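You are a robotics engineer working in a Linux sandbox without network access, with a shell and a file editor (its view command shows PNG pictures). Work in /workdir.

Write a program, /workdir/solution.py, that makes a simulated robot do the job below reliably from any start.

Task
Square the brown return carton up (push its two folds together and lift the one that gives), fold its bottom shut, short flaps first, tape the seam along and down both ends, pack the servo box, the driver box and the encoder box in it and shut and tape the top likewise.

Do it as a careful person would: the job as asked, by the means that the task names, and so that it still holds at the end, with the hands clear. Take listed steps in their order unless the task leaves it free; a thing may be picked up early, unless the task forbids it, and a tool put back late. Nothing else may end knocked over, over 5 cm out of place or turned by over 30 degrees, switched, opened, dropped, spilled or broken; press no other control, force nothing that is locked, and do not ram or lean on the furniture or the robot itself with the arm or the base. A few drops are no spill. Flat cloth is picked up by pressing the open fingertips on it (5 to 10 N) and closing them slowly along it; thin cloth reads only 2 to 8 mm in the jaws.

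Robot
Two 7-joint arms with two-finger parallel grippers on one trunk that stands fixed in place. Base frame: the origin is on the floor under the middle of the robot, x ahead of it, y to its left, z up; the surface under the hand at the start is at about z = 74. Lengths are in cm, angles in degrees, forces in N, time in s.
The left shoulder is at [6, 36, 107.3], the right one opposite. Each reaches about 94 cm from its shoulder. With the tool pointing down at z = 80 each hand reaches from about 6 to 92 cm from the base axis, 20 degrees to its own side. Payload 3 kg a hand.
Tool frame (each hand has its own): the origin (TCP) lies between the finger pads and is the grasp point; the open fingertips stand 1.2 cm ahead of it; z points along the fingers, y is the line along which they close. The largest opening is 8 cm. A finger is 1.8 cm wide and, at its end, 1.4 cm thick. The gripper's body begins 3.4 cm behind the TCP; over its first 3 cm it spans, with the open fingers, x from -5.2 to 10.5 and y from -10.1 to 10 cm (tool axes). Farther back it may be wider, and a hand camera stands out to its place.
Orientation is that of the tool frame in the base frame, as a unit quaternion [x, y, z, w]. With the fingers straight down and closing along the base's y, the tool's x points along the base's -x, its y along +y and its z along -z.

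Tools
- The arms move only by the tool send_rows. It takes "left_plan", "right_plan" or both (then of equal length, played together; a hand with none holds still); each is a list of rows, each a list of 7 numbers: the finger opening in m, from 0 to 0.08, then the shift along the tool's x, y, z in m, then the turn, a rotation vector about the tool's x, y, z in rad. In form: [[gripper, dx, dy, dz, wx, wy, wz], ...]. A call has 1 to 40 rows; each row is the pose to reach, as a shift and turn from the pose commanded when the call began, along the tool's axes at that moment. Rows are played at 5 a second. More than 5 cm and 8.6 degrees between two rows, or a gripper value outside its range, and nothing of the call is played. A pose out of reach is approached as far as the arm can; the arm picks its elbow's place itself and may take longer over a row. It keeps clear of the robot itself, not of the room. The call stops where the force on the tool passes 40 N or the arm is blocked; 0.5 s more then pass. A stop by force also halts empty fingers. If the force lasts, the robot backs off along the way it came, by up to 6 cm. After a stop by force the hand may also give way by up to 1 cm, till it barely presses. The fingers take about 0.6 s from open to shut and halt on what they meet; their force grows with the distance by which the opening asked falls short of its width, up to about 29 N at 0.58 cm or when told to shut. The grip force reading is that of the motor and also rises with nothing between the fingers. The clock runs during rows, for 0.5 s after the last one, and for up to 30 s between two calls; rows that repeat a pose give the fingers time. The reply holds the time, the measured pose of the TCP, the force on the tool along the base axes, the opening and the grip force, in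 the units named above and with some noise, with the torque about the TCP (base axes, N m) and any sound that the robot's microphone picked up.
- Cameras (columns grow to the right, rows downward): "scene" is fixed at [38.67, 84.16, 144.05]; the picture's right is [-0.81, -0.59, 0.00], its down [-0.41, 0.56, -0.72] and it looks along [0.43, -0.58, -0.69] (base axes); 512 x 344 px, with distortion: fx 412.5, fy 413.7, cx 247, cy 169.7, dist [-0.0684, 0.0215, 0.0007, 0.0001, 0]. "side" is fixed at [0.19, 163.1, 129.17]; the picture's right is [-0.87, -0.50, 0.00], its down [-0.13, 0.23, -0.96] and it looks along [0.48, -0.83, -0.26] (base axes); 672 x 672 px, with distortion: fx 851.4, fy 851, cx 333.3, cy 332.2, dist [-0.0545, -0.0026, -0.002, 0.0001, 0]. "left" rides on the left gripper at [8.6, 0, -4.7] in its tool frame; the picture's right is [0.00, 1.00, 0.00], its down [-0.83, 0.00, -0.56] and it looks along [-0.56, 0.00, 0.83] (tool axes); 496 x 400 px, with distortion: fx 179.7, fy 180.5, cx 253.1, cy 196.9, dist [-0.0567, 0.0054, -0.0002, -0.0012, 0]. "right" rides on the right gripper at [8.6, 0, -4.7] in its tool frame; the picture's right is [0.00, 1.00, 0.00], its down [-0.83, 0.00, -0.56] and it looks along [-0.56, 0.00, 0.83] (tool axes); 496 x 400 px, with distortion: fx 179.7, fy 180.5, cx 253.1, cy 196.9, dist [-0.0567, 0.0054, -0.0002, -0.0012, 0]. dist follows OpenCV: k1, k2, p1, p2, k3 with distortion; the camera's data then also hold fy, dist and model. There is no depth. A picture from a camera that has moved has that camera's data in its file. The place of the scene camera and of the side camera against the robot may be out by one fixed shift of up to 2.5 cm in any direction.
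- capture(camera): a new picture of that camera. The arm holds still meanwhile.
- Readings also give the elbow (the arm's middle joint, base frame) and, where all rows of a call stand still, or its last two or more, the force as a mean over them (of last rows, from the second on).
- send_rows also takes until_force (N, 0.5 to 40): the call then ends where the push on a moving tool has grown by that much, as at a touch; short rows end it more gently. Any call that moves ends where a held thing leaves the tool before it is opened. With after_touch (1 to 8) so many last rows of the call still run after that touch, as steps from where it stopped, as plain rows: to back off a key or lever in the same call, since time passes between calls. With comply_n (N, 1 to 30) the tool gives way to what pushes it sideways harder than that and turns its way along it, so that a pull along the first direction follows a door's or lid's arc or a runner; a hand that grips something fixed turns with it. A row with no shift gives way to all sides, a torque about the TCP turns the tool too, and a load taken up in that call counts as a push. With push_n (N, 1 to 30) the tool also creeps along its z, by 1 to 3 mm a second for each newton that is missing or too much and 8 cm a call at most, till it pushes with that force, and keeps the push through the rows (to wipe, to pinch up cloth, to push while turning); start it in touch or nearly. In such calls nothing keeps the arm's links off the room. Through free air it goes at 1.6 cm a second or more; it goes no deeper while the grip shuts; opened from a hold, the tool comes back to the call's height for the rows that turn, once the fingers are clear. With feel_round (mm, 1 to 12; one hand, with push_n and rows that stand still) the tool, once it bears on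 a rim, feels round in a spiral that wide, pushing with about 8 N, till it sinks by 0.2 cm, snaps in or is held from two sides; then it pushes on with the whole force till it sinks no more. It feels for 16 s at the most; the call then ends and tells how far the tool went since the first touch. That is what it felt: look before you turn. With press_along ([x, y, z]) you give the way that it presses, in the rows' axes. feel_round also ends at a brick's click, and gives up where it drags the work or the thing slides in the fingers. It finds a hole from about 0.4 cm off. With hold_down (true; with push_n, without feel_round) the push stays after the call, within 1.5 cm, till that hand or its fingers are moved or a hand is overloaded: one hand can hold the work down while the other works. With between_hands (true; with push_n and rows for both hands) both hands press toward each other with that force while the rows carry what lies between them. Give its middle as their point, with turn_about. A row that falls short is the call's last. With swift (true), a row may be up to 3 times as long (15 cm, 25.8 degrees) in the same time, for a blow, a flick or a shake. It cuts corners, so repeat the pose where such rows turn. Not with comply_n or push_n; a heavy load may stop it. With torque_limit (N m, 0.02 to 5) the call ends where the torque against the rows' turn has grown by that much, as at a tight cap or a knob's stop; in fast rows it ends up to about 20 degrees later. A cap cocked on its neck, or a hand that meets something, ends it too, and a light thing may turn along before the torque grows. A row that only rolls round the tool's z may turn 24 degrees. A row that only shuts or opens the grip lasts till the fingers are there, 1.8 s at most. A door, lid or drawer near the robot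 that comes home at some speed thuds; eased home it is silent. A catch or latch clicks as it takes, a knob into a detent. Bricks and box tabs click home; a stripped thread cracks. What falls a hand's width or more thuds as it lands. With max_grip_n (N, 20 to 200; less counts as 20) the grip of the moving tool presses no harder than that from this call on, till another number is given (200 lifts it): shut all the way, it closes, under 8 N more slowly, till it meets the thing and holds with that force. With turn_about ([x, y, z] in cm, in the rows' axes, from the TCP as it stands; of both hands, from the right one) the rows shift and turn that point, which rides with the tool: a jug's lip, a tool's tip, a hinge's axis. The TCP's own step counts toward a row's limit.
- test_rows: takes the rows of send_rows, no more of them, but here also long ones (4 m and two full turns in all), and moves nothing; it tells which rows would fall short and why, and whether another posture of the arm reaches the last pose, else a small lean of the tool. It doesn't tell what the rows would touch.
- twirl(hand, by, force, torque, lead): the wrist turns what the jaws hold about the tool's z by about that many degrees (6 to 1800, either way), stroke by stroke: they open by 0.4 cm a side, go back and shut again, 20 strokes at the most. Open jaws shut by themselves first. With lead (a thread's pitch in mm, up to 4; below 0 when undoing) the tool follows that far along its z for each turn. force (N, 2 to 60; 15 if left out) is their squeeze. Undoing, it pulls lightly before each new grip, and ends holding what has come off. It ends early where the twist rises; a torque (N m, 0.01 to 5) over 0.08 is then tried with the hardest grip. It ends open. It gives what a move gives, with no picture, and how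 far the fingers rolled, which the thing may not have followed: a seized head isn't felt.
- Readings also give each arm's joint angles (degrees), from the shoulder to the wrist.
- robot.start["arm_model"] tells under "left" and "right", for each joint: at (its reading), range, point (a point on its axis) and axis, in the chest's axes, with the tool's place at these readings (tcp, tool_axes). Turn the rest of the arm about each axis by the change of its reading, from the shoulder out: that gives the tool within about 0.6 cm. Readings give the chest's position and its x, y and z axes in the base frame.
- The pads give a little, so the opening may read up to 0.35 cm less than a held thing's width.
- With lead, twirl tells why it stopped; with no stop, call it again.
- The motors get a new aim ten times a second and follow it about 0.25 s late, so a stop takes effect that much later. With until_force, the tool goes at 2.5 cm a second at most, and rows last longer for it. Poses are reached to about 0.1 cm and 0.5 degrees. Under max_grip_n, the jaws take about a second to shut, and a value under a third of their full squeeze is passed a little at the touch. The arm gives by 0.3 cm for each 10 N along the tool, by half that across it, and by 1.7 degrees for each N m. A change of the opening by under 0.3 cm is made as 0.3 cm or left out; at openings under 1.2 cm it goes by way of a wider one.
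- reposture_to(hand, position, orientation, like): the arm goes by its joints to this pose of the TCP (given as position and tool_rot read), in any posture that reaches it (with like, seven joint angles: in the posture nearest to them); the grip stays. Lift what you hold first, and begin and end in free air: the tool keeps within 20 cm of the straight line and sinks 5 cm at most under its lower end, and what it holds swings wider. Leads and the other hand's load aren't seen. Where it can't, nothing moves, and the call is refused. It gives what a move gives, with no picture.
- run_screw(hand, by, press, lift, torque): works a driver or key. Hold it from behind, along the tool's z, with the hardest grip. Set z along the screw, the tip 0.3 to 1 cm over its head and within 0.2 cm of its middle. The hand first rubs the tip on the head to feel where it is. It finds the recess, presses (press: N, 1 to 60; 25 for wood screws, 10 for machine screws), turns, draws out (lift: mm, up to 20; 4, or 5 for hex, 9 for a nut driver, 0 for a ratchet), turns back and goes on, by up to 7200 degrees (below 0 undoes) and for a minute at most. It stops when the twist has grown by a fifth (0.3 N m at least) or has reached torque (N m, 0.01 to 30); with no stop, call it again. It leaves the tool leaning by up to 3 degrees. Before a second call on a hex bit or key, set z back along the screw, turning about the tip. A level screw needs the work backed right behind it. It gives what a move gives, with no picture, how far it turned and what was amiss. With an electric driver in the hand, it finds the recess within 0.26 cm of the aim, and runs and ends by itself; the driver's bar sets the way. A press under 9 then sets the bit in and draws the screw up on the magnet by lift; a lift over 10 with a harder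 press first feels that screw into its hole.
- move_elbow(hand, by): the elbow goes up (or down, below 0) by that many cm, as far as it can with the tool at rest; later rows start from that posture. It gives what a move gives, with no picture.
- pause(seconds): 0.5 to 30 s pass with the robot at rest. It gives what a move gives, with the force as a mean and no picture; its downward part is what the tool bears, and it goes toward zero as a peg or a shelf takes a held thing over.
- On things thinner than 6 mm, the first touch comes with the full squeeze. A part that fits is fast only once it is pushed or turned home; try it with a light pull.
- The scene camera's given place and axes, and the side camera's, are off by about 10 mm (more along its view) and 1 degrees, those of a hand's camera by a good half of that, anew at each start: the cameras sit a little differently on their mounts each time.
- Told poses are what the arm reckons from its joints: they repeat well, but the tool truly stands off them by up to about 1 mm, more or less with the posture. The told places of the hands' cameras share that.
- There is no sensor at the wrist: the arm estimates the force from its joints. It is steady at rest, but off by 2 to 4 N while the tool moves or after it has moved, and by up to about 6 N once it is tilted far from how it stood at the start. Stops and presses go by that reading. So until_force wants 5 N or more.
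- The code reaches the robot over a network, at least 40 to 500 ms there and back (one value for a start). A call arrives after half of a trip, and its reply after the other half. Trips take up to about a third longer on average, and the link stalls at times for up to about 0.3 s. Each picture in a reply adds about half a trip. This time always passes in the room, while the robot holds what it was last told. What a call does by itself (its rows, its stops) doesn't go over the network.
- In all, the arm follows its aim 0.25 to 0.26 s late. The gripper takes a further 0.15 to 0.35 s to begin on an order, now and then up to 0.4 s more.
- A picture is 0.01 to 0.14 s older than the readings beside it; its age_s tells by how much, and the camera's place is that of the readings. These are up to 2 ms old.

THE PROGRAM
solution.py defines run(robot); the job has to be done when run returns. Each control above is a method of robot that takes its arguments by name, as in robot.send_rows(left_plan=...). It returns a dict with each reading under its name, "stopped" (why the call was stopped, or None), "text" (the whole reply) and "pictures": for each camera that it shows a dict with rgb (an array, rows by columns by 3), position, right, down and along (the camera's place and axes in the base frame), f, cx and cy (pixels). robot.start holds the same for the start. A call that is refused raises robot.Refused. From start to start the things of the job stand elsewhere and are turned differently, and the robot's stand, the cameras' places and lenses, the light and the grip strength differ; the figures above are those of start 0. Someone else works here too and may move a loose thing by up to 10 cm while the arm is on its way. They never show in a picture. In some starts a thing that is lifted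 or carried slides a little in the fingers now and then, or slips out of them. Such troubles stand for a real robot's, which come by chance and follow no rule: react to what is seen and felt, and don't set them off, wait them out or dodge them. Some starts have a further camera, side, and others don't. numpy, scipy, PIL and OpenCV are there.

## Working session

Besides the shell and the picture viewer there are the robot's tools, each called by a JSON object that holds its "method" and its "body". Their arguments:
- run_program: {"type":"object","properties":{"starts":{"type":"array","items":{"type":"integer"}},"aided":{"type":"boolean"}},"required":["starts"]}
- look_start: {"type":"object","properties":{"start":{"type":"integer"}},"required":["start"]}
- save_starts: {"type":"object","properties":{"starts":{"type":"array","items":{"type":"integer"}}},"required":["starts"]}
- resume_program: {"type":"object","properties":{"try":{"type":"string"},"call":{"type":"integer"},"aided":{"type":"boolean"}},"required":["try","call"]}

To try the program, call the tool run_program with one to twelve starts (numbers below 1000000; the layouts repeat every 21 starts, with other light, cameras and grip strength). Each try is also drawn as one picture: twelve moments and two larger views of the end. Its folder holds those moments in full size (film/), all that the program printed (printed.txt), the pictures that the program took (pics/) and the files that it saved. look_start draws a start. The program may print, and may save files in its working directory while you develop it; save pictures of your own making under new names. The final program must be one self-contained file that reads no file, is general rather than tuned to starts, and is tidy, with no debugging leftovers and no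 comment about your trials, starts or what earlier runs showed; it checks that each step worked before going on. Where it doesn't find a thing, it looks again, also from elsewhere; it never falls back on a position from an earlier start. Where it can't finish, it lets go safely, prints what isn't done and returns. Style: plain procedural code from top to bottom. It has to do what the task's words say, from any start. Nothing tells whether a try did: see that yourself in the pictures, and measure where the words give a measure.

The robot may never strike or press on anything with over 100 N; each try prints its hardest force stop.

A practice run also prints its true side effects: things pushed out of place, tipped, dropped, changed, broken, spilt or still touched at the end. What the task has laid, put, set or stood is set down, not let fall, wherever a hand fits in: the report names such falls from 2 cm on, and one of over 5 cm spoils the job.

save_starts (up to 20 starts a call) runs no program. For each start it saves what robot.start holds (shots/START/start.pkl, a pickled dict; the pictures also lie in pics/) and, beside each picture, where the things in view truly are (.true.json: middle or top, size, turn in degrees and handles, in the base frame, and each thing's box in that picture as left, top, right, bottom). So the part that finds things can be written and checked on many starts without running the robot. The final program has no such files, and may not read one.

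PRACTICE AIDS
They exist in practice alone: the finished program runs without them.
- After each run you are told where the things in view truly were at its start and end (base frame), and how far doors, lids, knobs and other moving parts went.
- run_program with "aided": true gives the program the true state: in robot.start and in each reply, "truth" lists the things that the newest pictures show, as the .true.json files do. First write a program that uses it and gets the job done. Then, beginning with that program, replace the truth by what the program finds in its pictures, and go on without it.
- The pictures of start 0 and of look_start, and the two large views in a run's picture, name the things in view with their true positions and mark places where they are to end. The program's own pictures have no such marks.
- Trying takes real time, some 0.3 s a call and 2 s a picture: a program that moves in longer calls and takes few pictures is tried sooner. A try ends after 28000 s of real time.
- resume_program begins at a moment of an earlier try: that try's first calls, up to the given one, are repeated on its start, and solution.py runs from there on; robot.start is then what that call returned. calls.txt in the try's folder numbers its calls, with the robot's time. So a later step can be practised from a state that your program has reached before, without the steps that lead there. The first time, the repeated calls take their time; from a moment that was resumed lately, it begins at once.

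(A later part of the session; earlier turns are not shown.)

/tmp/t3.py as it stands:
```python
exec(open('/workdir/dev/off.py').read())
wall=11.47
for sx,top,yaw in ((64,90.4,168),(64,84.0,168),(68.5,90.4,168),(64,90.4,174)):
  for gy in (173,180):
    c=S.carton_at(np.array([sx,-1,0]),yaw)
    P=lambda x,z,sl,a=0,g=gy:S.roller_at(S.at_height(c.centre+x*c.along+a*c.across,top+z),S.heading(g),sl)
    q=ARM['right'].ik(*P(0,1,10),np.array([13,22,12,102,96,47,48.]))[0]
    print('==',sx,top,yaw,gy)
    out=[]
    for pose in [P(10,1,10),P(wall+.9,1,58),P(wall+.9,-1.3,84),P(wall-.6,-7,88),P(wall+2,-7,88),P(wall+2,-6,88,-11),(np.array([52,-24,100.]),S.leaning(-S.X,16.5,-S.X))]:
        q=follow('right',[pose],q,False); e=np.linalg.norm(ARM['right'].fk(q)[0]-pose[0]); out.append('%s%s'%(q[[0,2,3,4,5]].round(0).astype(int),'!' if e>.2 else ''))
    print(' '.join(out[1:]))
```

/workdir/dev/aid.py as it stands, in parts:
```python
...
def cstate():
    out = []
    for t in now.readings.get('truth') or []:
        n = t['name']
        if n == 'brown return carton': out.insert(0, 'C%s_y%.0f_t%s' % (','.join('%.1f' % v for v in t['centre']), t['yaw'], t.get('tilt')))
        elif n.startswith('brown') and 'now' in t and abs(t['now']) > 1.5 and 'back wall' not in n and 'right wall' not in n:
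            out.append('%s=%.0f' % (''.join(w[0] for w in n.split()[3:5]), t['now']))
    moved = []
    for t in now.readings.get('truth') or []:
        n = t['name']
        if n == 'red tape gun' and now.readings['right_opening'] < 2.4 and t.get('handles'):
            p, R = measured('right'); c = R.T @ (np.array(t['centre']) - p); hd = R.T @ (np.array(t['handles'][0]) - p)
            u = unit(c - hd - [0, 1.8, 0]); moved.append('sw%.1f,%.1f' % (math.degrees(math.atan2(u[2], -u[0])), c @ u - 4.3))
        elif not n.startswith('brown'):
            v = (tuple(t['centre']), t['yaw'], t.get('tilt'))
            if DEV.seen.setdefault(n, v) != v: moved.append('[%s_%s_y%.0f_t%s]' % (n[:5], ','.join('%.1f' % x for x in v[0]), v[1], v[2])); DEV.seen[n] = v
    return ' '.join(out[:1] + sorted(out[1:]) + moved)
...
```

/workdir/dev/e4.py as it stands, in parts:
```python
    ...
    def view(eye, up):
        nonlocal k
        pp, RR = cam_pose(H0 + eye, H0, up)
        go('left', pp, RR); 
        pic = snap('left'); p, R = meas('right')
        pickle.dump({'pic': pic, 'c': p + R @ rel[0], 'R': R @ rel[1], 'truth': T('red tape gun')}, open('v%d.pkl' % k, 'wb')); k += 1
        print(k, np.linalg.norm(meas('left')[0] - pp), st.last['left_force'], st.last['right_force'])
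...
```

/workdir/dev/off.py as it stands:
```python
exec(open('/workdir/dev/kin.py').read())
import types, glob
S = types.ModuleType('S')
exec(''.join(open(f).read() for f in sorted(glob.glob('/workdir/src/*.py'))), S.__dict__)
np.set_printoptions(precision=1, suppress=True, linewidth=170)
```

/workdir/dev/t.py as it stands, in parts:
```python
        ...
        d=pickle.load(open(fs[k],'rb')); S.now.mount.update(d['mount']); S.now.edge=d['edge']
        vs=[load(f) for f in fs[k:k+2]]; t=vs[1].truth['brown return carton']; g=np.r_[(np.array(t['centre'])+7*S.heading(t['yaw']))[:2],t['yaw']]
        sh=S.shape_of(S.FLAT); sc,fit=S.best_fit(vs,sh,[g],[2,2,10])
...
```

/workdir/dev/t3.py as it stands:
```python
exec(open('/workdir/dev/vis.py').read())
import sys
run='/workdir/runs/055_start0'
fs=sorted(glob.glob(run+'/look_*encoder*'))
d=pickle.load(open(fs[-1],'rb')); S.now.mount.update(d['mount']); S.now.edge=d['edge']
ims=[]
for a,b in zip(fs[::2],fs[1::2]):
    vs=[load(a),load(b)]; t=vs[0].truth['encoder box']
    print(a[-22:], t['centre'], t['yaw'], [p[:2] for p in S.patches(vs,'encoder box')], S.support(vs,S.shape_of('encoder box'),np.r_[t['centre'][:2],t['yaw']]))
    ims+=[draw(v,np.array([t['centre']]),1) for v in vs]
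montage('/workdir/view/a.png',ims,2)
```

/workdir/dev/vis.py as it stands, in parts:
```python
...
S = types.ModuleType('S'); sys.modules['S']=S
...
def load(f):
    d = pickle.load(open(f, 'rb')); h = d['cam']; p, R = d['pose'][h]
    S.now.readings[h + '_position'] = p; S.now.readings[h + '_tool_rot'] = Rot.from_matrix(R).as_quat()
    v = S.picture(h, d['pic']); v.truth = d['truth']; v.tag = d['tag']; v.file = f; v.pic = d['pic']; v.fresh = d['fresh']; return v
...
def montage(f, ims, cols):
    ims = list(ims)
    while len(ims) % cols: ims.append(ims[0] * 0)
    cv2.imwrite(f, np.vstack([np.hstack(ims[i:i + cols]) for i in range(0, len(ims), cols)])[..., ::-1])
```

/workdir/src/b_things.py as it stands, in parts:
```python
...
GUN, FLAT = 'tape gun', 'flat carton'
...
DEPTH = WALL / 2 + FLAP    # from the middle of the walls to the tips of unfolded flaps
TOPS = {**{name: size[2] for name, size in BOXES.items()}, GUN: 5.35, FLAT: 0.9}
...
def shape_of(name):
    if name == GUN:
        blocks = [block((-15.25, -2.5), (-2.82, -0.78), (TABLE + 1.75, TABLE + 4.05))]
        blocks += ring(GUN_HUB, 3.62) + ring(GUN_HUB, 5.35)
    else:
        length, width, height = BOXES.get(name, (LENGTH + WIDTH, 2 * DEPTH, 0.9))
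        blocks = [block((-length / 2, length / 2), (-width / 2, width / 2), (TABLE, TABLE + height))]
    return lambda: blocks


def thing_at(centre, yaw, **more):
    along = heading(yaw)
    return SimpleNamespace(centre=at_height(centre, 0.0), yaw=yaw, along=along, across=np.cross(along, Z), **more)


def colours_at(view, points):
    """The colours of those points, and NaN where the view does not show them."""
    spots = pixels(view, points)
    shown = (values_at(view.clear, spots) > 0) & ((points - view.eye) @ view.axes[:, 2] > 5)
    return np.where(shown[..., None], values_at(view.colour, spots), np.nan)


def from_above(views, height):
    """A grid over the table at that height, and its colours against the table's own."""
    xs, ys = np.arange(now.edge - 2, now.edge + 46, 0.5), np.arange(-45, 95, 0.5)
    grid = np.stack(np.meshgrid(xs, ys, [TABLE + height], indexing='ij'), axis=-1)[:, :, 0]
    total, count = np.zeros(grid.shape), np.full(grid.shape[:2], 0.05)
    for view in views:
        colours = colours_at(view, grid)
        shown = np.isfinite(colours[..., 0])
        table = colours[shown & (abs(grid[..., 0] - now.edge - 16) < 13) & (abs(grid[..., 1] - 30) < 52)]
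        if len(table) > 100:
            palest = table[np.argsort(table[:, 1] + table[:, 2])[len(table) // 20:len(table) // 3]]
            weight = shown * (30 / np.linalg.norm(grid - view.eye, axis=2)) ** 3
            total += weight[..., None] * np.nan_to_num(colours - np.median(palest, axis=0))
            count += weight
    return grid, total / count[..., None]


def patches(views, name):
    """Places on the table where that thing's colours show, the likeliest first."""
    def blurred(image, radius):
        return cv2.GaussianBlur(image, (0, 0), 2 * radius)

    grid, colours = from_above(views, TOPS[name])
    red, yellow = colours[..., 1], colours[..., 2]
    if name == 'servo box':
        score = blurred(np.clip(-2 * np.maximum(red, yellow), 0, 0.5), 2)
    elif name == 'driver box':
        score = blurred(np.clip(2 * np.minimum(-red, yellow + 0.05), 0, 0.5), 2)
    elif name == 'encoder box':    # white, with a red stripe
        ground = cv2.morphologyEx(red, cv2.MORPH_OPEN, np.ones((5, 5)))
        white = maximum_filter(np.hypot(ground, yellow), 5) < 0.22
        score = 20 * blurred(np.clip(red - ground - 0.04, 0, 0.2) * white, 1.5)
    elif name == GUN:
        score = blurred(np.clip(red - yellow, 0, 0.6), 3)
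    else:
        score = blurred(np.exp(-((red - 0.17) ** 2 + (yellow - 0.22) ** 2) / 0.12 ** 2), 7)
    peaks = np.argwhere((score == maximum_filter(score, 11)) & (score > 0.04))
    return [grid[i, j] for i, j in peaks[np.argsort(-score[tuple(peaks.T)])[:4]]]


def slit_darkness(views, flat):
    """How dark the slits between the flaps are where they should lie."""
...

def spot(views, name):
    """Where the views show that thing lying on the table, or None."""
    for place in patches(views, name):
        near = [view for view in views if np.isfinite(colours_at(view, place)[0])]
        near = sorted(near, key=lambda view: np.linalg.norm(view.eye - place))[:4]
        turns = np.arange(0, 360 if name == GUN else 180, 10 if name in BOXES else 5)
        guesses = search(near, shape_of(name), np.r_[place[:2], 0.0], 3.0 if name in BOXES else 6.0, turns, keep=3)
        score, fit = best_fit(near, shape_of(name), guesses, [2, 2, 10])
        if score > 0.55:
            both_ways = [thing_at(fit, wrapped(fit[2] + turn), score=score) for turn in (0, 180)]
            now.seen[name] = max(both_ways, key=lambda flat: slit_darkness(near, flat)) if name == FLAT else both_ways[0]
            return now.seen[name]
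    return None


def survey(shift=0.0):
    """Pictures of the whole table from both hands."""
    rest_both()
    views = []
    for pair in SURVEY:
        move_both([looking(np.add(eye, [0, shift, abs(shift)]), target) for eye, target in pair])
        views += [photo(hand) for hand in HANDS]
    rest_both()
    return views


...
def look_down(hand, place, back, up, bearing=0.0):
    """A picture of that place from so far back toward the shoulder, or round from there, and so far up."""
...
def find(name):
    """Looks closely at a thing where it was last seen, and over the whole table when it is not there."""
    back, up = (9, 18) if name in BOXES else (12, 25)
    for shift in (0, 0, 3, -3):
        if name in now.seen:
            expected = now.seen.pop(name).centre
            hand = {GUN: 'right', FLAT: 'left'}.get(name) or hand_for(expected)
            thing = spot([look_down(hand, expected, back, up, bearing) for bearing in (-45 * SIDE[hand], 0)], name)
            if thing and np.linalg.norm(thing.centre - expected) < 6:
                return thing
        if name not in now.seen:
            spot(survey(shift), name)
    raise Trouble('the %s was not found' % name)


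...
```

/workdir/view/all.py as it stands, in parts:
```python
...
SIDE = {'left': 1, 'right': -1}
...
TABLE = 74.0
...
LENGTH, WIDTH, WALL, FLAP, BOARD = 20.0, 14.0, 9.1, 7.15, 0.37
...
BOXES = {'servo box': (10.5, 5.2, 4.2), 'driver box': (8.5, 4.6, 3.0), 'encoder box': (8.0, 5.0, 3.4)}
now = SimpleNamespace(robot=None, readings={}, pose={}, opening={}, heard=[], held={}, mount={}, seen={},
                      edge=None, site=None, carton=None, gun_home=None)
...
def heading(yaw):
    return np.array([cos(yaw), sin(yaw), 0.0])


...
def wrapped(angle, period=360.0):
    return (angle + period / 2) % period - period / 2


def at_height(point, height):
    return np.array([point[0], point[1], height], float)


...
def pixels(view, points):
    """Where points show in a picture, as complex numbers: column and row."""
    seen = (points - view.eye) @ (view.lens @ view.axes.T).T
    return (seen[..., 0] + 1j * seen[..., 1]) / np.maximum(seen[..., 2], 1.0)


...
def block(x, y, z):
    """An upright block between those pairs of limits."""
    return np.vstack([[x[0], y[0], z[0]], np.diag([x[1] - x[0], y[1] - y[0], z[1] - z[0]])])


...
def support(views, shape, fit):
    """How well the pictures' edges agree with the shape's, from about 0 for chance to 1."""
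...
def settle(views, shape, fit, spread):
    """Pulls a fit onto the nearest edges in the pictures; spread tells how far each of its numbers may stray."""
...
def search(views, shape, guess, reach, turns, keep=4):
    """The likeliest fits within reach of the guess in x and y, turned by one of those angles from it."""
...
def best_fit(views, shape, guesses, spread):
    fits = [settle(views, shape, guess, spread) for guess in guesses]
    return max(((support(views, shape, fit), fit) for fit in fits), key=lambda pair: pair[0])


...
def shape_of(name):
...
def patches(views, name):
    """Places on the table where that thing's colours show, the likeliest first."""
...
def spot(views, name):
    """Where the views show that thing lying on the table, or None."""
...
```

```bash
cd /workdir && cat >> dev/t3.py <<'EOF'
vs=[load(fs[2]),load(fs[3])]
name='encoder box'
for place in S.patches(vs,name)[:1]:
    g=S.search(vs,S.shape_of(name),np.r_[place[:2],0.],3.0,np.arange(0,180,10),keep=3); print(g)
    for x in g:
        f=S.settle(vs,S.shape_of(name),x,[2,2,10]); print(f,S.support(vs,S.shape_of(name),f))
print(S.spot(vs,name))
EOF
python3 dev/t3.py
```

```text
_017_encoder_right.pkl [78.9, -17.8, 75.7] -143.0 [array([ 77.13, -16.5 ]), array([ 92.13, -39.5 ]), array([65.13,  0.  ]), array([104.13,  -6.5 ])] 0.7441745663000059
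_019_encoder_right.pkl [65.3, -18.5, 75.7] -180.0 [array([ 65.63, -16.5 ]), array([ 78.63, -36.  ]), array([56.63,  4.5 ])] 0.6668056357876119
_033_encoder_right.pkl [65.3, -18.5, 75.7] -180.0 [array([ 65.63, -16.5 ]), array([ 78.63, -36.  ]), array([78.63, -7.5 ]), array([56.63,  4.5 ])] 0.6629625960911825
[array([ 65.03, -18.9 ,   0.  ]), array([ 65.03, -18.9 , 170.  ]), array([ 63.23, -18.9 ,   0.  ])]
[ 65.27 -18.87   0.05] 0.5172876671368656
[ 65.09 -18.91 172.71] 0.4550161841174503
[ 63.   -18.87  -0.08] 0.28645190476193877
None
```

View /workdir/view/a.png

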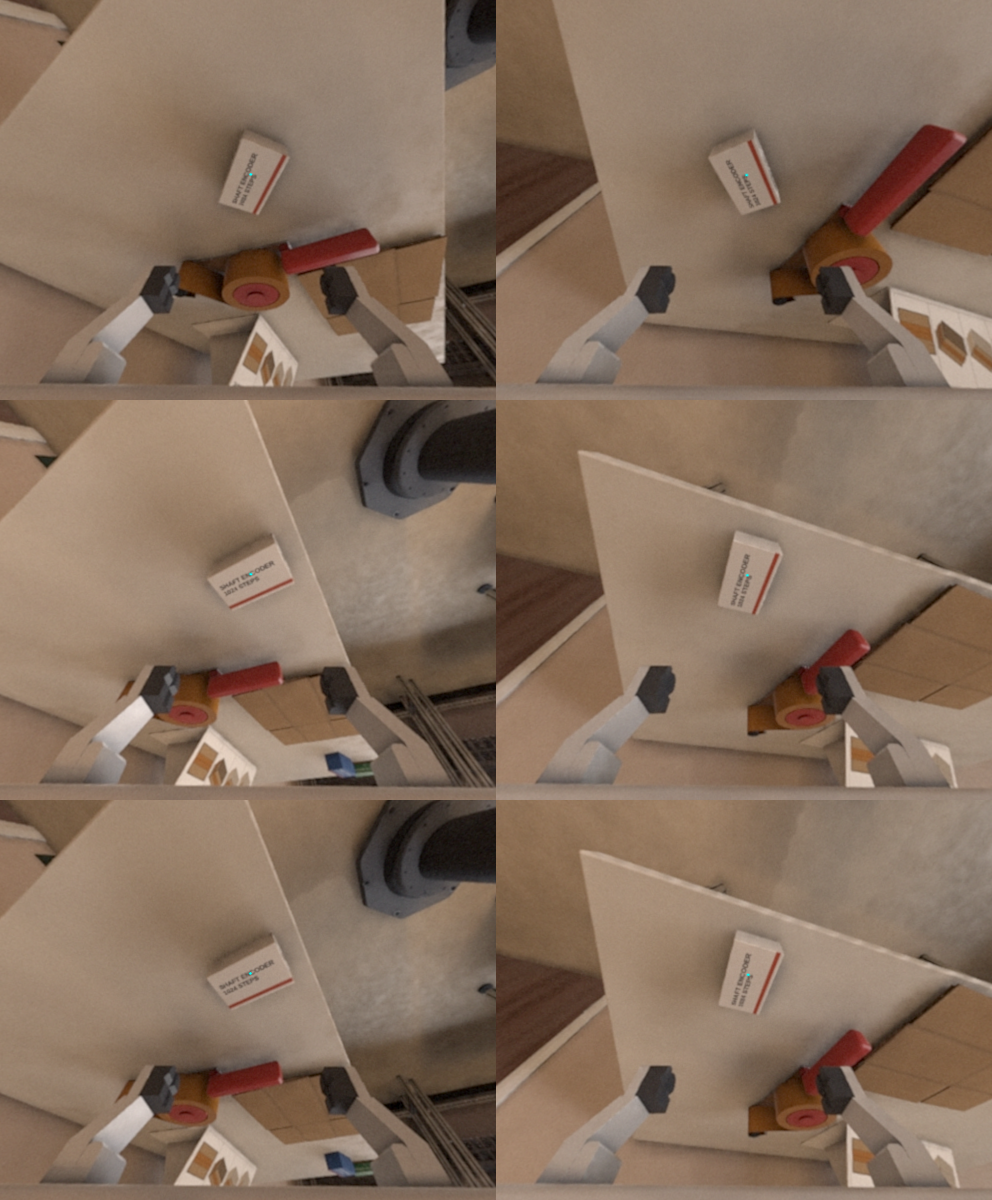

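```bash
cd /workdir && cat > dev/t4.py <<'EOF'
exec(open('/workdir/dev/vis.py').read())
from scipy.ndimage import map_coordinates
ims=[]
for run in ('055_start0','055_start2'):
  for tag,name in (('servo','servo box'),('driver','driver box'),('encoder','encoder box')):
    fs=sorted(glob.glob('/workdir/runs/%s/look_*%s*'%(run,tag)))
    if not fs: continue
    d=pickle.load(open(fs[1],'rb')); S.now.mount.update(d['mount']); S.now.edge=d['edge']
    v=load(fs[1]); t=v.truth[name]; f=S.settle([load(fs[0]),v],S.shape_of(name),np.r_[t['centre'][:2],t['yaw']],[2,2,10])
    u,w=np.meshgrid(np.arange(-7,7,.04),np.arange(4,-4,-.04))
    P=np.array([f[0],f[1],74+S.BOXES[name][2]])+u[...,None]*S.heading(f[2])+w[...,None]*S.heading(f[2]+90)
    z=S.pixels(v,P); im=np.stack([map_coordinates(v.rgb[...,k],[z.imag,z.real],order=3) for k in range(3)],-1)
    im=np.clip(im*1.3,0,255).astype(np.uint8).copy()
    for k in range(-3,4): cv2.line(im,(0,100-25*k),(12,100-25*k),(255,255,0))
    ims.append(im); print(run,name,f,t['centre'],t['yaw'])
montage('/workdir/view/a.png',ims,3)
EOF
python3 dev/t4.py
```

```text
055_start0 driver box [85.43 44.75 24.68] [85.3, 44.8, 75.5] 25.0
055_start0 encoder box [  78.84  -17.73 -142.9 ] [78.9, -17.8, 75.7] -143.0
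055_start2 encoder box [ 62.06 -15.94 138.87] [62.2, -16.1, 75.7] 139.0
```

View /workdir/view/a.png

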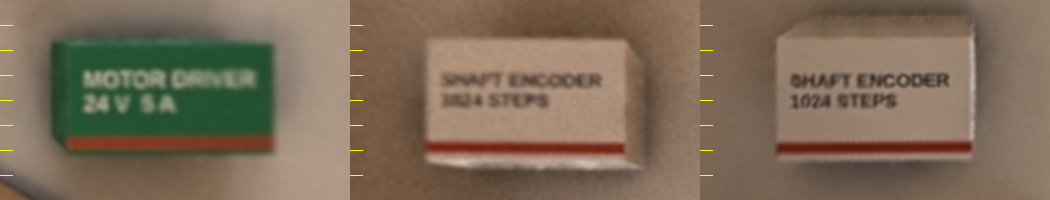

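```bash
cd /workdir && python3 - <<'EOF'
import re
p='src/b_things.py'; s=open(p).read()
s=s.replace('''    else:
        length, width, height = BOXES.get(name, (LENGTH + WIDTH, 2 * DEPTH, 0.9))
        blocks = [block((-length / 2, length / 2), (-width / 2, width / 2), (TABLE, TABLE + height))]
    return lambda: blocks
''','''    elif name == FLAT:
        blocks = [block(np.array([-0.5, 0.5]) * (LENGTH + WIDTH), (-DEPTH, DEPTH), (TABLE, TABLE + TOPS[name]))]
    else:    # a box, with a stripe along its lid
        length, width, height = BOXES[name]
        ends, top = (-length / 2, length / 2), TABLE + height
        blocks = [block(ends, (-width / 2, width / 2), (TABLE, top)),
                  block(ends, (-0.43 * width, -0.335 * width), (top, top + 0.02))]
    return lambda: blocks
''')
s=s.replace('''    xs, ys = np.arange(now.edge - 2, now.edge + 46, 0.5), np.arange(-45, 95, 0.5)''','''    xs, ys = np.arange(now.edge, now.edge + 46, 0.5), np.arange(-42, 86, 0.5)''')
s=s.replace('''def patches(views, name):
    """Places on the table where that thing's colours show, the likeliest first."""
    def blurred(image, radius):
        return cv2.GaussianBlur(image, (0, 0), 2 * radius)
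''','''def likeness(views, name):
    """A grid over the table, and how much that thing's colours show round each of its places, 1 being plenty."""
    def blurred(image, radius):
        return cv2.GaussianBlur(image, (0, 0), 2 * radius, borderType=cv2.BORDER_CONSTANT)
''')
s=s.replace('''    peaks = np.argwhere((score == maximum_filter(score, 11)) & (score > 0.04))
    return [grid[i, j] for i, j in peaks[np.argsort(-score[tuple(peaks.T)])[:4]]]
''','''    return grid, score
''')
a=s.index('def spot('); b=s.index('def survey(')
s=s[:a]+'''def spot(views, name, *places):
    """Where the views show that thing lying on the table, at one of those places or elsewhere, or None."""
    grid, colour = likeness(views, name)
    peaks = (colour == maximum_filter(colour, 11)) & (colour > 0.04)
    for place in [*places, *grid[peaks][np.argsort(-colour[peaks])[:4]]]:
        place = at_height(place, TABLE + TOPS[name])
        near = [view for view in views if np.isfinite(colours_at(view, place)[0])]
        near = sorted(near, key=lambda view: np.linalg.norm(view.eye - place))[:4]
        if not near:
            continue
        turns = np.arange(0, 180 if name == FLAT else 360, 10 if name in BOXES else 5)
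        guesses = search(near, shape_of(name), np.r_[place[:2], 0.0], 3.0 if name in BOXES else 6.0, turns)
        score, fit = best_fit(near, shape_of(name), guesses, [2, 2, 10])
        hue = colour[np.linalg.norm(grid[..., :2] - fit[:2], axis=2) < 2].max(initial=0)
        if score > 0.55 and hue > 0.04:
            both_ways = [thing_at(fit, wrapped(fit[2] + turn), score=score, hue=hue) for turn in (0, 180)]
            now.seen[name] = max(both_ways, key=lambda flat: slit_darkness(near, flat)) if name == FLAT else both_ways[0]
            return now.seen[name]
    return None


'''+s[b:]
s=s.replace('''            thing = spot([look_down(hand, expected, back, up, bearing) for bearing in (-45 * SIDE[hand], 0)], name)
''','''            views = [look_down(hand, expected, back, up, bearing) for bearing in (-45 * SIDE[hand], 0)]
            thing = spot(views, name, expected)
''')
open(p,'w').write(s)
EOF
cat > dev/t5.py <<'EOF'
"""t5.py run... : spot offline on all saved surveys (first) and close looks"""
exec(open('/workdir/dev/vis.py').read())
TN={S.GUN:'red tape gun',S.FLAT:'brown return carton'}
def report(tag,vs,name,*places):
    t0=time.time(); x=S.spot(vs,name,*places); t=vs[-1].truth.get(TN.get(name,name))
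    if x is None: print('  ',tag,name,'NONE',t and t['centre']); return
    e=(x.centre-t['centre']-7*(name==S.FLAT)*S.heading(t['yaw']))[:2]; dy=S.wrapped(x.yaw-t['yaw'])
    print('  ',tag,name[:7],'s%.2f h%.2f'%(x.score,x.hue),e,'%.1f'%dy,'%.1fs'%(time.time()-t0),'BAD' if max(abs(e))>.5 or abs(dy)>3 else '')
for run in sys.argv[1:]:
    fs=sorted(glob.glob(run+'/look_*.pkl')); st=pickle.load(open(run+'/state_01.pkl','rb'))[1]
    S.now.mount.update(st['mount']); S.now.edge=st['edge']; print(run,st['edge'])
    vs=[load(f) for f in fs[:12]]
    for name in S.TOPS: report('survey',vs,name)
    for name in S.TOPS:
        g=[f for f in fs if '_%s_'%name.split()[0] in f][:4]
        for a,b in zip(g[::2],g[1::2]): report(a.split('look_')[1][:3],[load(a),load(b)],name)
EOF
python3 dev/t5.py runs/054_start1 runs/054_start3 runs/055_start0 runs/055_start2
```

```text
Traceback (most recent call last):
  File "/workdir/dev/t5.py", line 10, in <module>
    fs=sorted(glob.glob(run+'/look_*.pkl')); st=pickle.load(open(run+'/state_01.pkl','rb'))[1]
                                                            ~~~~^^^^^^^^^^^^^^^^^^^^^^^^^^
FileNotFoundError: [Errno 2] No such file or directory: 'runs/054_start1/state_01.pkl'
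```

```bash
cd /workdir && python3 dev/t5.py runs/055_start0 runs/055_start2
```

```text
runs/055_start0 58.6329865960335
   survey servo b s0.83 h0.40 [-0.04 -0.02] -0.7 0.5s 
   survey driver  s0.74 h0.37 [0.18 0.06] -2.1 0.4s 
   survey encoder s0.76 h0.58 [-0.1   0.07] -0.2 0.4s 
   survey tape gu s0.84 h0.28 [-0.1  -0.08] -0.2 4.1s 
   survey flat ca s0.86 h0.77 [ 0.21 -0.15] -0.2 0.6s 
   013 driver  s0.87 h0.32 [ 0.11 -0.  ] -0.2 0.2s 
   015 driver  s0.85 h0.32 [ 0.12 -0.05] 0.3 0.3s 
   017 encoder s0.81 h0.60 [-0.05  0.07] -0.1 0.2s 
   019 encoder s0.77 h0.53 [-0.04  0.  ] 0.0 0.2s 
   035 tape gu s0.87 h0.29 [-0.1   0.04] -0.1 1.1s 
   037 tape gu s0.90 h0.29 [-0.12  0.06] -0.4 1.1s 
   039 flat ca s0.84 h0.86 [ 0.16 -0.32] -0.1 0.4s 
   041 flat ca s0.80 h0.82 [ 0.09 -0.22] -0.4 0.3s 
runs/055_start2 53.88094639943373
   survey servo b s0.82 h0.36 [-0.02 -0.03] 0.7 0.5s 
   survey driver  s0.80 h0.34 [-0.14  0.01] 0.2 0.4s 
   survey encoder s0.82 h0.65 [-0.08  0.19] 0.2 0.4s 
   survey tape gu s0.88 h0.29 [-0.12  0.07] -0.6 2.5s 
   survey flat ca s0.80 h0.70 [ 0.13 -0.09] 0.1 0.7s 
   013 encoder s0.80 h0.65 [-0.17  0.13] 0.1 0.2s 
   015 encoder s0.80 h0.53 [-0.09  0.04] -0.6 0.2s 
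   017 tape gu s0.92 h0.29 [-0.21  0.08] -0.4 1.0s 
   019 tape gu s0.91 h0.29 [-0.12  0.06] -0.1 1.0s 
   021 flat ca s0.72 h0.82 [ 0.17 -0.11] -0.0 0.3s 
   023 flat ca s0.70 h0.82 [ 0.08 -0.45] 0.1 0.3s 
```

```bash
cd /workdir && dev/go 0 99
```

```text
(no output)
```

{"method": "run_program", "body": {"starts": [0,2], "aided": true}}

```text
start 0: the program ran to its end; ended at 620 s after 260 calls; force stops 0; side effects: none; picture: runs/056_start0/film.png
truly, at the start (base frame, cm): brown return carton middle [72.8, 29.0, 74.2], turned -94.0 degrees; servo box middle [73.6, 58.6, 76.1], turned 101.0 degrees; brown return carton inside top [68.8, 29.3, 81.3], turned -94.0 degrees; driver box middle [85.3, 44.8, 75.5], turned 25.0 degrees; encoder box middle [78.9, -17.8, 75.7], turned -143.0 degrees; brown return carton right bottom flap middle [63.8, 12.6, 74.4], turned to -0.0 degrees (shut 90.0, open 0.0); brown return carton back bottom flap middle [63.7, 15.7, 75.1], turned to 0.0 degrees (shut 90.0, open 0.0); brown return carton back wall middle [71.8, 15.1, 75.1], turned to 178.0 degrees (shut 90.0, open 0.0); brown return carton back top flap middle [79.9, 14.5, 75.1], turned to 0.0 degrees (shut 90.0, open 0.0); red tape gun middle [84.8, -1.1, 76.9], turned -6.0 degrees; brown return carton front bottom flap middle [64.7, 29.6, 74.2], turned to 0.0 degrees (shut 90.0, open 0.0); brown return carton left bottom flap middle [65.3, 32.6, 74.8], turned to 0.0 degrees (shut 90.0, open 0.0); brown return carton left wall middle [73.0, 32.0, 74.8], turned to 2.0 degrees (shut 90.0, open 0.0); brown return carton front top flap middle [80.9, 28.5, 74.2], turned to 0.0 degrees (shut 90.0, open 0.0)
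truly, at the end (base frame, cm): brown return carton middle [75.3, 17.9, 78.7], turned -89.0 degrees; servo box middle [73.6, 58.8, 76.1], turned 102.0 degrees; brown return carton inside top [68.2, 17.8, 74.8], turned -89.0 degrees; driver box middle [67.1, 69.9, 75.5], turned 0.0 degrees; encoder box middle [65.3, -18.6, 75.7], turned -180.0 degrees; brown return carton left top flap middle [67.9, 31.3, 84.1], turned to -70.9 degrees (shut 90.0, open 0.0); brown return carton right top flap middle [68.4, 4.2, 84.1], turned to -71.3 degrees (shut 90.0, open 0.0); brown return carton left wall middle [68.0, 27.9, 78.7], turned to 89.8 degrees (shut 90.0, open 0.0); brown return carton left bottom flap middle [68.0, 24.4, 74.6], turned to 89.9 degrees (shut 90.0, open 0.0); brown return carton right wall middle [68.3, 7.6, 78.7], turned to 89.8 degrees (shut 90.0, open 0.0); brown return carton back top flap middle [58.2, 17.6, 85.5], turned to -51.8 degrees (shut 90.0, open 0.0); brown return carton front top flap middle [78.1, 17.9, 85.6], turned to -49.8 degrees (shut 90.0, open 0.0); red tape gun middle [82.0, -8.3, 76.9], turned 0.0 degrees; carton leaflet middle [110.5, 35.2, 87.3], turned -101.0 degrees; brown return carton front bottom flap middle [71.8, 17.8, 74.2], turned to 90.2 degrees (shut 90.0, open 0.0); brown return carton right bottom flap middle [68.3, 11.1, 74.6], turned to 89.9 degrees (shut 90.0, open 0.0)
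truly, parts that move: brown return carton right bottom flap turns from 90 (shut) to 0 (open) degrees: -0 at the start, -0 to 152.4 on the way, 89.9 at the end; brown return carton back bottom flap turns from 90 (shut) to 0 (open) degrees: 0 at the start, 0 to 90.3 on the way, 90.2 at the end; brown return carton back wall turns from 90 (shut) to 0 (open) degrees: 178 at the start, 45 to 178 on the way, 90.2 at the end; brown return carton back top flap turns from 90 (shut) to 0 (open) degrees: 0 at the start, -101.6 to 6.1 on the way, -51.8 at the end; brown return carton front bottom flap turns from 90 (shut) to 0 (open) degrees: 0 at the start, 0 to 90.3 on the way, 90.2 at the end; brown return carton left bottom flap turns from 90 (shut) to 0 (open) degrees: 0 at the start, 0 to 158.4 on the way, 89.9 at the end; brown return carton left wall turns from 90 (shut) to 0 (open) degrees: 2 at the start, 2 to 135 on the way, 89.8 at the end; brown return carton front top flap turns from 90 (shut) to 0 (open) degrees: 0 at the start, -97.7 to 20.2 on the way, -49.8 at the end
TROUBLE 12 260 stopped in row 5 (left hand): the held thing left the tool; the commanded pose is now the measured one

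start 2: the program ran to its end; ended at 791 s after 319 calls; force stops 1, the hardest at 50 N; side effects: none; picture: runs/056_start2/film.png
truly, at the start (base frame, cm): brown return carton middle [74.2, 39.1, 74.2], turned -84.0 degrees; servo box middle [74.1, 72.5, 76.1], turned 40.0 degrees; brown return carton inside top [70.3, 38.7, 81.3], turned -84.0 degrees; driver box middle [78.6, 60.9, 75.5], turned -18.0 degrees; encoder box middle [62.2, -16.1, 75.7], turned 139.0 degrees; brown return carton right bottom flap middle [68.3, 21.4, 74.4], turned to -0.0 degrees (shut 90.0, open 0.0); brown return carton back bottom flap middle [67.6, 24.3, 75.1], turned to 0.0 degrees (shut 90.0, open 0.0); red tape gun middle [75.2, 2.4, 76.9], turned 2.0 degrees; brown return carton back wall middle [75.7, 25.2, 75.1], turned to 178.0 degrees (shut 90.0, open 0.0); brown return carton left bottom flap middle [66.2, 41.3, 74.8], turned to 0.0 degrees (shut 90.0, open 0.0); brown return carton front bottom flap middle [66.1, 38.2, 74.2], turned to 0.0 degrees (shut 90.0, open 0.0)
truly, at the end (base frame, cm): brown return carton middle [70.4, 18.9, 78.7], turned -69.0 degrees; servo box middle [61.7, 22.6, 76.8], turned 21.0 degrees; brown return carton inside top [63.7, 16.3, 74.8], turned -69.0 degrees; driver box middle [66.4, 10.8, 76.2], turned -160.0 degrees; encoder box middle [64.3, 15.9, 76.2], turned 22.0 degrees; brown return carton back top flap middle [54.3, 12.6, 85.4], turned to -53.1 degrees (shut 90.0, open 0.0); brown return carton front top flap middle [72.9, 19.9, 85.6], turned to -49.1 degrees (shut 90.0, open 0.0); brown return carton right top flap middle [66.6, 8.8, 85.7], turned to 38.3 degrees (shut 90.0, open 0.0);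 brown return carton left top flap middle [60.8, 23.5, 85.6], turned to 41.8 degrees (shut 90.0, open 0.0); brown return carton back wall middle [57.0, 13.7, 78.7], turned to 90.2 degrees (shut 90.0, open 0.0); brown return carton front bottom flap middle [67.0, 17.6, 74.2], turned to 90.0 degrees (shut 90.0, open 0.0); brown return carton right wall middle [67.4, 6.8, 78.7], turned to 89.8 degrees (shut 90.0, open 0.0); brown return carton left wall middle [60.0, 25.8, 78.7], turned to 89.8 degrees (shut 90.0, open 0.0); brown return carton right bottom flap middle [66.1, 10.1, 74.6], turned to 89.8 degrees (shut 90.0, open 0.0); brown return carton left bottom flap middle [61.3, 22.4, 74.5], turned to 89.8 degrees (shut 90.0, open 0.0); brown return carton back bottom flap middle [60.3, 15.0, 74.2], turned to 90.1 degrees (shut 90.0, open 0.0)
truly, parts that move: brown return carton right bottom flap turns from 90 (shut) to 0 (open) degrees: -0 at the start, -0 to 153.8 on the way, 89.8 at the end; brown return carton back bottom flap turns from 90 (shut) to 0 (open) degrees: 0 at the start, 0 to 90.4 on the way, 90.1 at the end; brown return carton back wall turns from 90 (shut) to 0 (open) degrees: 178 at the start, 45 to 178 on the way, 90.2 at the end; brown return carton left bottom flap turns from 90 (shut) to 0 (open) degrees: 0 at the start, 0 to 159.4 on the way, 89.8 at the end; brown return carton front bottom flap turns from 90 (shut) to 0 (open) degrees: 0 at the start, 0 to 90.2 on the way, 90 at the end; brown return carton left wall turns from 90 (shut) to 0 (open) degrees: 2 at the start, 2 to 135 on the way, 89.8 at the end; brown return carton left top flap turns from 90 (shut) to 0 (open) degrees: 0 at the start, -139.7 to 107.8 on the way, 41.8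 at the end; brown return carton front top flap turns from 90 (shut) to 0 (open) degrees: 0 at the start, -95.8 to 10 on the way, -49.1 at the end
bare
TROUBLE 15 319 stopped in row 9 (left hand): the force on the tool passed its limit at 50 N (the readings are from after the stop); the
```

```bash
cd /workdir && for r in 056_start0 056_start2; do grep -E -A4 "bare" runs/$r/log.txt | head -5; grep -E "found|carton [a-z]|TROUBLE|####" runs/$r/log.txt | sed -n '/#### 5/,$p' | cut -c1-150; done; dev/lg 10 056_start0;  dev/lg 14 056_start2
```

```text
   bare 0 
 [[0.37 0.37 0.39 0.37 0.38 0.36 0.37 0.37 0.35 0.36 0.44 0.45 0.25 0.27]
 [0.8  0.83 0.83 0.82 0.82 0.85 0.88 0.87 0.88 0.84 0.55 0.54 0.68 0.7 ]
 [0.81 0.79 0.8  0.81 0.8  0.84 0.86 0.83 0.84 0.85 0.53 0.53 0.66 0.69]
 [0.35 0.35 0.36 0.35 0.33 0.37 0.38 0.37 0.38 0.36 0.34 0.33 0.26 0.27]]
#### 5 laying the tape gun ready t=138
   found flat carton [72.52 21.86] -94 s0.85 err [ 0.21 -0.16] -0.2
   found flat carton [68.63 18.21] -88 s0.82 err [ 0.38 -0.2 ] -0.2
   carton open [68.35 15.03] 90 sh-1 s0.44 [] err [ 0.1  -0.94] -2.2
   carton open [68.17 14.96] 91 sh0 s0.48 [] err [-0.07 -1.01] -1.4
#### 6 squaring the carton up t=207
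   carton bottom [67.84 18.06] 90 sh-1 s0.54 [ 0 -2  0 -1] err [-0.04  0.09] -1.3 true [0, 0, 0, 0]
#### 7 standing it bottom up t=236
   carton bottom [67.81 17.8 ] 91 sh2 s0.57 [88 83  2 -1] err [ 0.03 -0.13] -0.3 true [84, 81, 0, 0]
   carton bottom [68.19 17.8 ] 90 sh-3 s0.59 [87 85 39 29] err [-0.18  0.03] -1.3 true [86, 85, 38, 31]
#### 8 folding its bottom shut t=283
   found tape gun [81.21 -7.65] -1 s0.87 err [-0.29 -0.05] -0.6
   carton bottom [68.5  -1.69] 170 sh-1 s0.68 [95 88 45 47] err [0.12 0.05] -0.0 true [86, 86, 46, 45]
   carton bottom [69.53 -1.19] 175 sh-0 s0.68 [ 84 103  70  98] err [-0.01  0.06] 0.2 true [90, 90, 90, 90]
   carton bottom [68.38 18.33] 94 sh1 s0.64 [102  95 100  65] err [ 0.03 -0.27] -0.7 true [90, 90, 90, 90]
   found tape gun [81.19 -7.63] -0 s0.86 err [-0.31 -0.03] -0.4
#### 9 taping its bottom t=487
   carton half shut [67.62 18.06] 94 sh-0 s0.55 [] err [-0.48  0.18] -0.4
#### 10 laying it on its wall t=515
   carton top [68.03 17.87] 92 sh-2 s0.57 [-1 -1  8 -1] err [-0.01  0.07] -0.5 true [0, 1, 4, 1]
#### 11 standing it upright t=544
   carton top [68.   17.74] 91 sh-0 s0.62 [-68 -71   7  -1] err [-0.02  0.02] -0.8 true [-71, -71, 4, 1]
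   carton top [68.09 17.65] 91 sh0 s0.68 [-69 -68 -51 -52] err [-0.04 -0.1 ] -0.0 true [-71, -71, -50, -52]
#### 12 opening its top t=595
   found servo box [73.66 58.67] 102 s0.90 err [0.06 0.07] 1.0
TROUBLE stopped in row 5 (left hand): the held thing left the tool; the commanded pose is now the measured one
   bare 1 
 [[0.34 0.36 0.35 0.34 0.34 0.35 0.32 0.37 0.34 0.32 0.31 0.42 0.19 0.18]
 [0.75 0.76 0.72 0.68 0.76 0.82 0.79 0.81 0.8  0.72 0.26 0.19 0.6  0.63]
 [0.75 0.77 0.61 0.67 0.73 0.83 0.85 0.83 0.78 0.78 0.34 0.16 0.57 0.63]
 [0.32 0.33 0.27 0.28 0.34 0.35 0.33 0.36 0.31 0.34 0.06 0.19 0.22 0.22]]
#### 5 laying the tape gun ready t=97
   found flat carton [75.06 32.1 ] -84 s0.75 err [ 0.13 -0.04] 0.0
   found flat carton [64.32 18.43] -82 s0.75 err [ 0.04 -0.04] -0.3
   found flat carton [63.53 17.91] -90 s0.76 err [ 0.13 -0.09] 0.5
   carton open [63.52 15.47] 90 sh-2 s0.49 [] err [-0.08 -0.35] -0.4
#### 6 squaring the carton up t=178
   carton bottom [63.35 18.48] 89 sh-1 s0.57 [ 0 -1  4 -3] err [0.17 0.41] 0.3 true [0, 0, 0, 0]
#### 7 standing it bottom up t=207
   carton bottom [63.35 18.45] 89 sh-0 s0.58 [108  82   3  -2] err [ 0.17 -0.13] -0.7 true [84, 81, 0, 0]
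   carton bottom [63.62 18.92] 90 sh-2 s0.61 [105  89  40  28] err [0.04 0.2 ] -0.3 true [86, 85, 38, 34]
#### 8 folding its bottom shut t=254
   found tape gun [76.54 -7.29] -0 s0.93 err [-0.16  0.11] -0.4
   carton bottom [65.93 -2.71] 165 sh-2 s0.54 [89 86 42 47] err [0.04 0.16] -0.0 true [86, 86, 44, 46]
   carton bottom [66.89 -2.51] 170 sh-1 s0.55 [97 69 89 91] err [0.03 0.12] -0.1 true [90, 90, 90, 90]
   carton bottom [66.16 20.47] 115 sh2 s0.54 [84 89 90 76] err [-0.15 -0.14] -0.1 true [90, 90, 90, 90]
   found tape gun [76.29 -7.28] -0 s0.90 err [-0.21  0.02] -0.1
#### 9 taping its bottom t=456
   carton half shut [63.28 18.07] 112 sh2 s0.52 [] err [-0.13 -0.01] -3.3
#### 10 laying it on its wall t=487
   carton top [63.3  16.78] 111 sh1 s0.68 [-2  4  1  2] err [-0.   -0.03] 0.3 true [0, 0, -1, 3]
#### 11 standing it upright t=517
   carton top [63.42 16.89] 111 sh0 s0.70 [-72 -71   2   0] err [0.12 0.08] 0.4 true [-73, -72, -1, 3]
   carton top [63.44 16.85] 111 sh0 s0.76 [-72 -70 -49 -50] err [0.03 0.04] 0.1 true [-73, -72, -49, -53]
#### 12 opening its top t=568
   found servo box [73.97 72.62] 40 s0.87 err [-0.13  0.12] -0.1
#### 13 packing the servo box t=621
   carton top [63.63 16.29] 111 sh0 s0.78 [-72 -71 -49 -52] err [0.03 0.07] 0.2 true [-73, -72, -49, -53]
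   found driver box [78.54 60.94] -18 s0.85 err [-0.06  0.04] -0.2
   found driver box [62.28 61.02] -0 s0.85 err [-0.02  0.02] -0.3
#### 14 packing the driver box t=697
   carton top [63.7  16.29] 112 sh0 s0.76 [-72 -71 -49 -52] err [ 0.1  -0.02] 0.5 true [-73, -72, -49, -53]
   found encoder box [ 60.26 -18.27] 180 s0.83 err [-0.14  0.13] -0.1
#### 15 packing the encoder box t=752
   carton top [63.7 16.3] 111 sh0 s0.76 [-72 -70 -49 -52] err [0.1  0.08] 0.4 true [-73, -72, -49, -53]
   carton top [63.64 16.26] 111 sh-1 s0.71 [ 42  42 -48 -52] err [0.03 0.05] 0.4 true [41, 41, -49, -53]
TROUBLE stopped in row 9 (left hand): the force on the tool passed its limit at 50 N (the readings are from after the stop); the commanded pose is now
251 rest_both:231 L58.0,46.0,106.0 F2,-1,0 R56.1,-18.1,105.9 F0,1,1 |   
252 look_down:601 L73.5,58.7,89.3 F2,1,1 | fb=90  
254 look_down:601 L73.3,58.4,89.3 F2,0,1 |   
   found servo box [73.66 58.67] 102 s0.90 err [0.06 0.07] 1.0
256 pick_up:723 L73.7,58.4,83.4 F3,0,1 o7.39 | bb=90  
257 pick_up:724 L73.7,58.4,78.3 F1,-1,2 o7.39 R56.1,-18.1,105.9 F-1,-2,-1 |   
258 pick_up:726 L73.7,58.4,78.3 F1,-1,2 o5.15 | [servo_73.6,58.6,76.1_y102_t0]  
259 pack:813 L73.7,58.4,79.3 F0,-1,-4 o5.15 | [servo_73.6,58.7,77.0_y102_t0]  
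260 pack:814 L73.7,58.4,92.1 F2,-0,-1 o2.62 | rb=90 [servo_73.6,58.8,76.1_y102_t0]  stopped in row 5 (left hand): the held thing left the tool; the commanded pose is now the measured one
TROUBLE stopped in row 5 (left hand): the held thing left the tool; the commanded pose is now the measured one
#### 15 packing the encoder box t=752
308 carton_views:671 L52.5,31.4,104.0 F1,-1,-1 R52.5,4.6,104.0 F-1,2,1 | bb=90  
   carton top [63.7 16.3] 111 sh0 s0.76 [-72 -70 -49 -52] err [0.1  0.08] 0.4 true [-73, -72, -49, -53]
311 fold_short_flaps:1042 L55.2,38.1,81.3 F2,-1,2 R72.2,-5.6,81.5 F-1,1,6 | [red t_76.5,-9.3,76.9_y0_t0]  
312 fold_short_flaps:1043 L59.7,26.8,81.8 F-1,-2,6 R67.9,5.7,81.9 F1,1,5 | bt=-53 lt=108 rt=106 [drive_66.3,10.8,76.2_y-160_t0] [encod_64.3,15.8,76.2_y22_t4]  
313 fold_short_flaps:1044 L59.3,27.9,85.4 F2,-1,-2 R68.2,4.6,85.3 F-1,2,1 | lt=48 rt=50  
314 fold_short_flaps:1045 L59.2,27.8,93.3 F1,-2,1 R68.2,4.7,93.3 F-0,1,0 | lt=41 rt=41  
315 carton_views:671 L52.5,31.5,104.1 F-0,-0,1 R52.5,4.5,104.1 F-1,-1,2 |   
   carton top [63.64 16.26] 111 sh-1 s0.71 [ 42  42 -48 -52] err [0.03 0.05] 0.4 true [41, 41, -49, -53]
318 fold_long_flaps_in_turn:1071 L67.7,17.8,91.5 F1,-2,-1 R49.6,10.7,85.4 F-2,1,1 q98,52,-62 |   
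   limit? right [97.7, 51.9, -62.0, 116.9, -70.9, -18.5, 117.6]
319 fold_long_flaps_in_turn:1072 L68.0,17.7,87.6 F1,-1,1 o7.61 | C70.4,18.9,78.7_y-69_t90 lt=42 rt=38 [servo_61.7,22.6,76.8_y21_t0] [drive_66.4,10.8,76.2_y-160_t0] [encod_64.3,15.9,76.2_y22_
   limit? right [97.7, 51.9, -62.1, 117.0, -70.8, -18.5, 117.5]
TROUBLE stopped in row 9 (left hand): the force on the tool passed its limit at 50 N (the readings are from after the stop); the commanded pose is now the measured one
```

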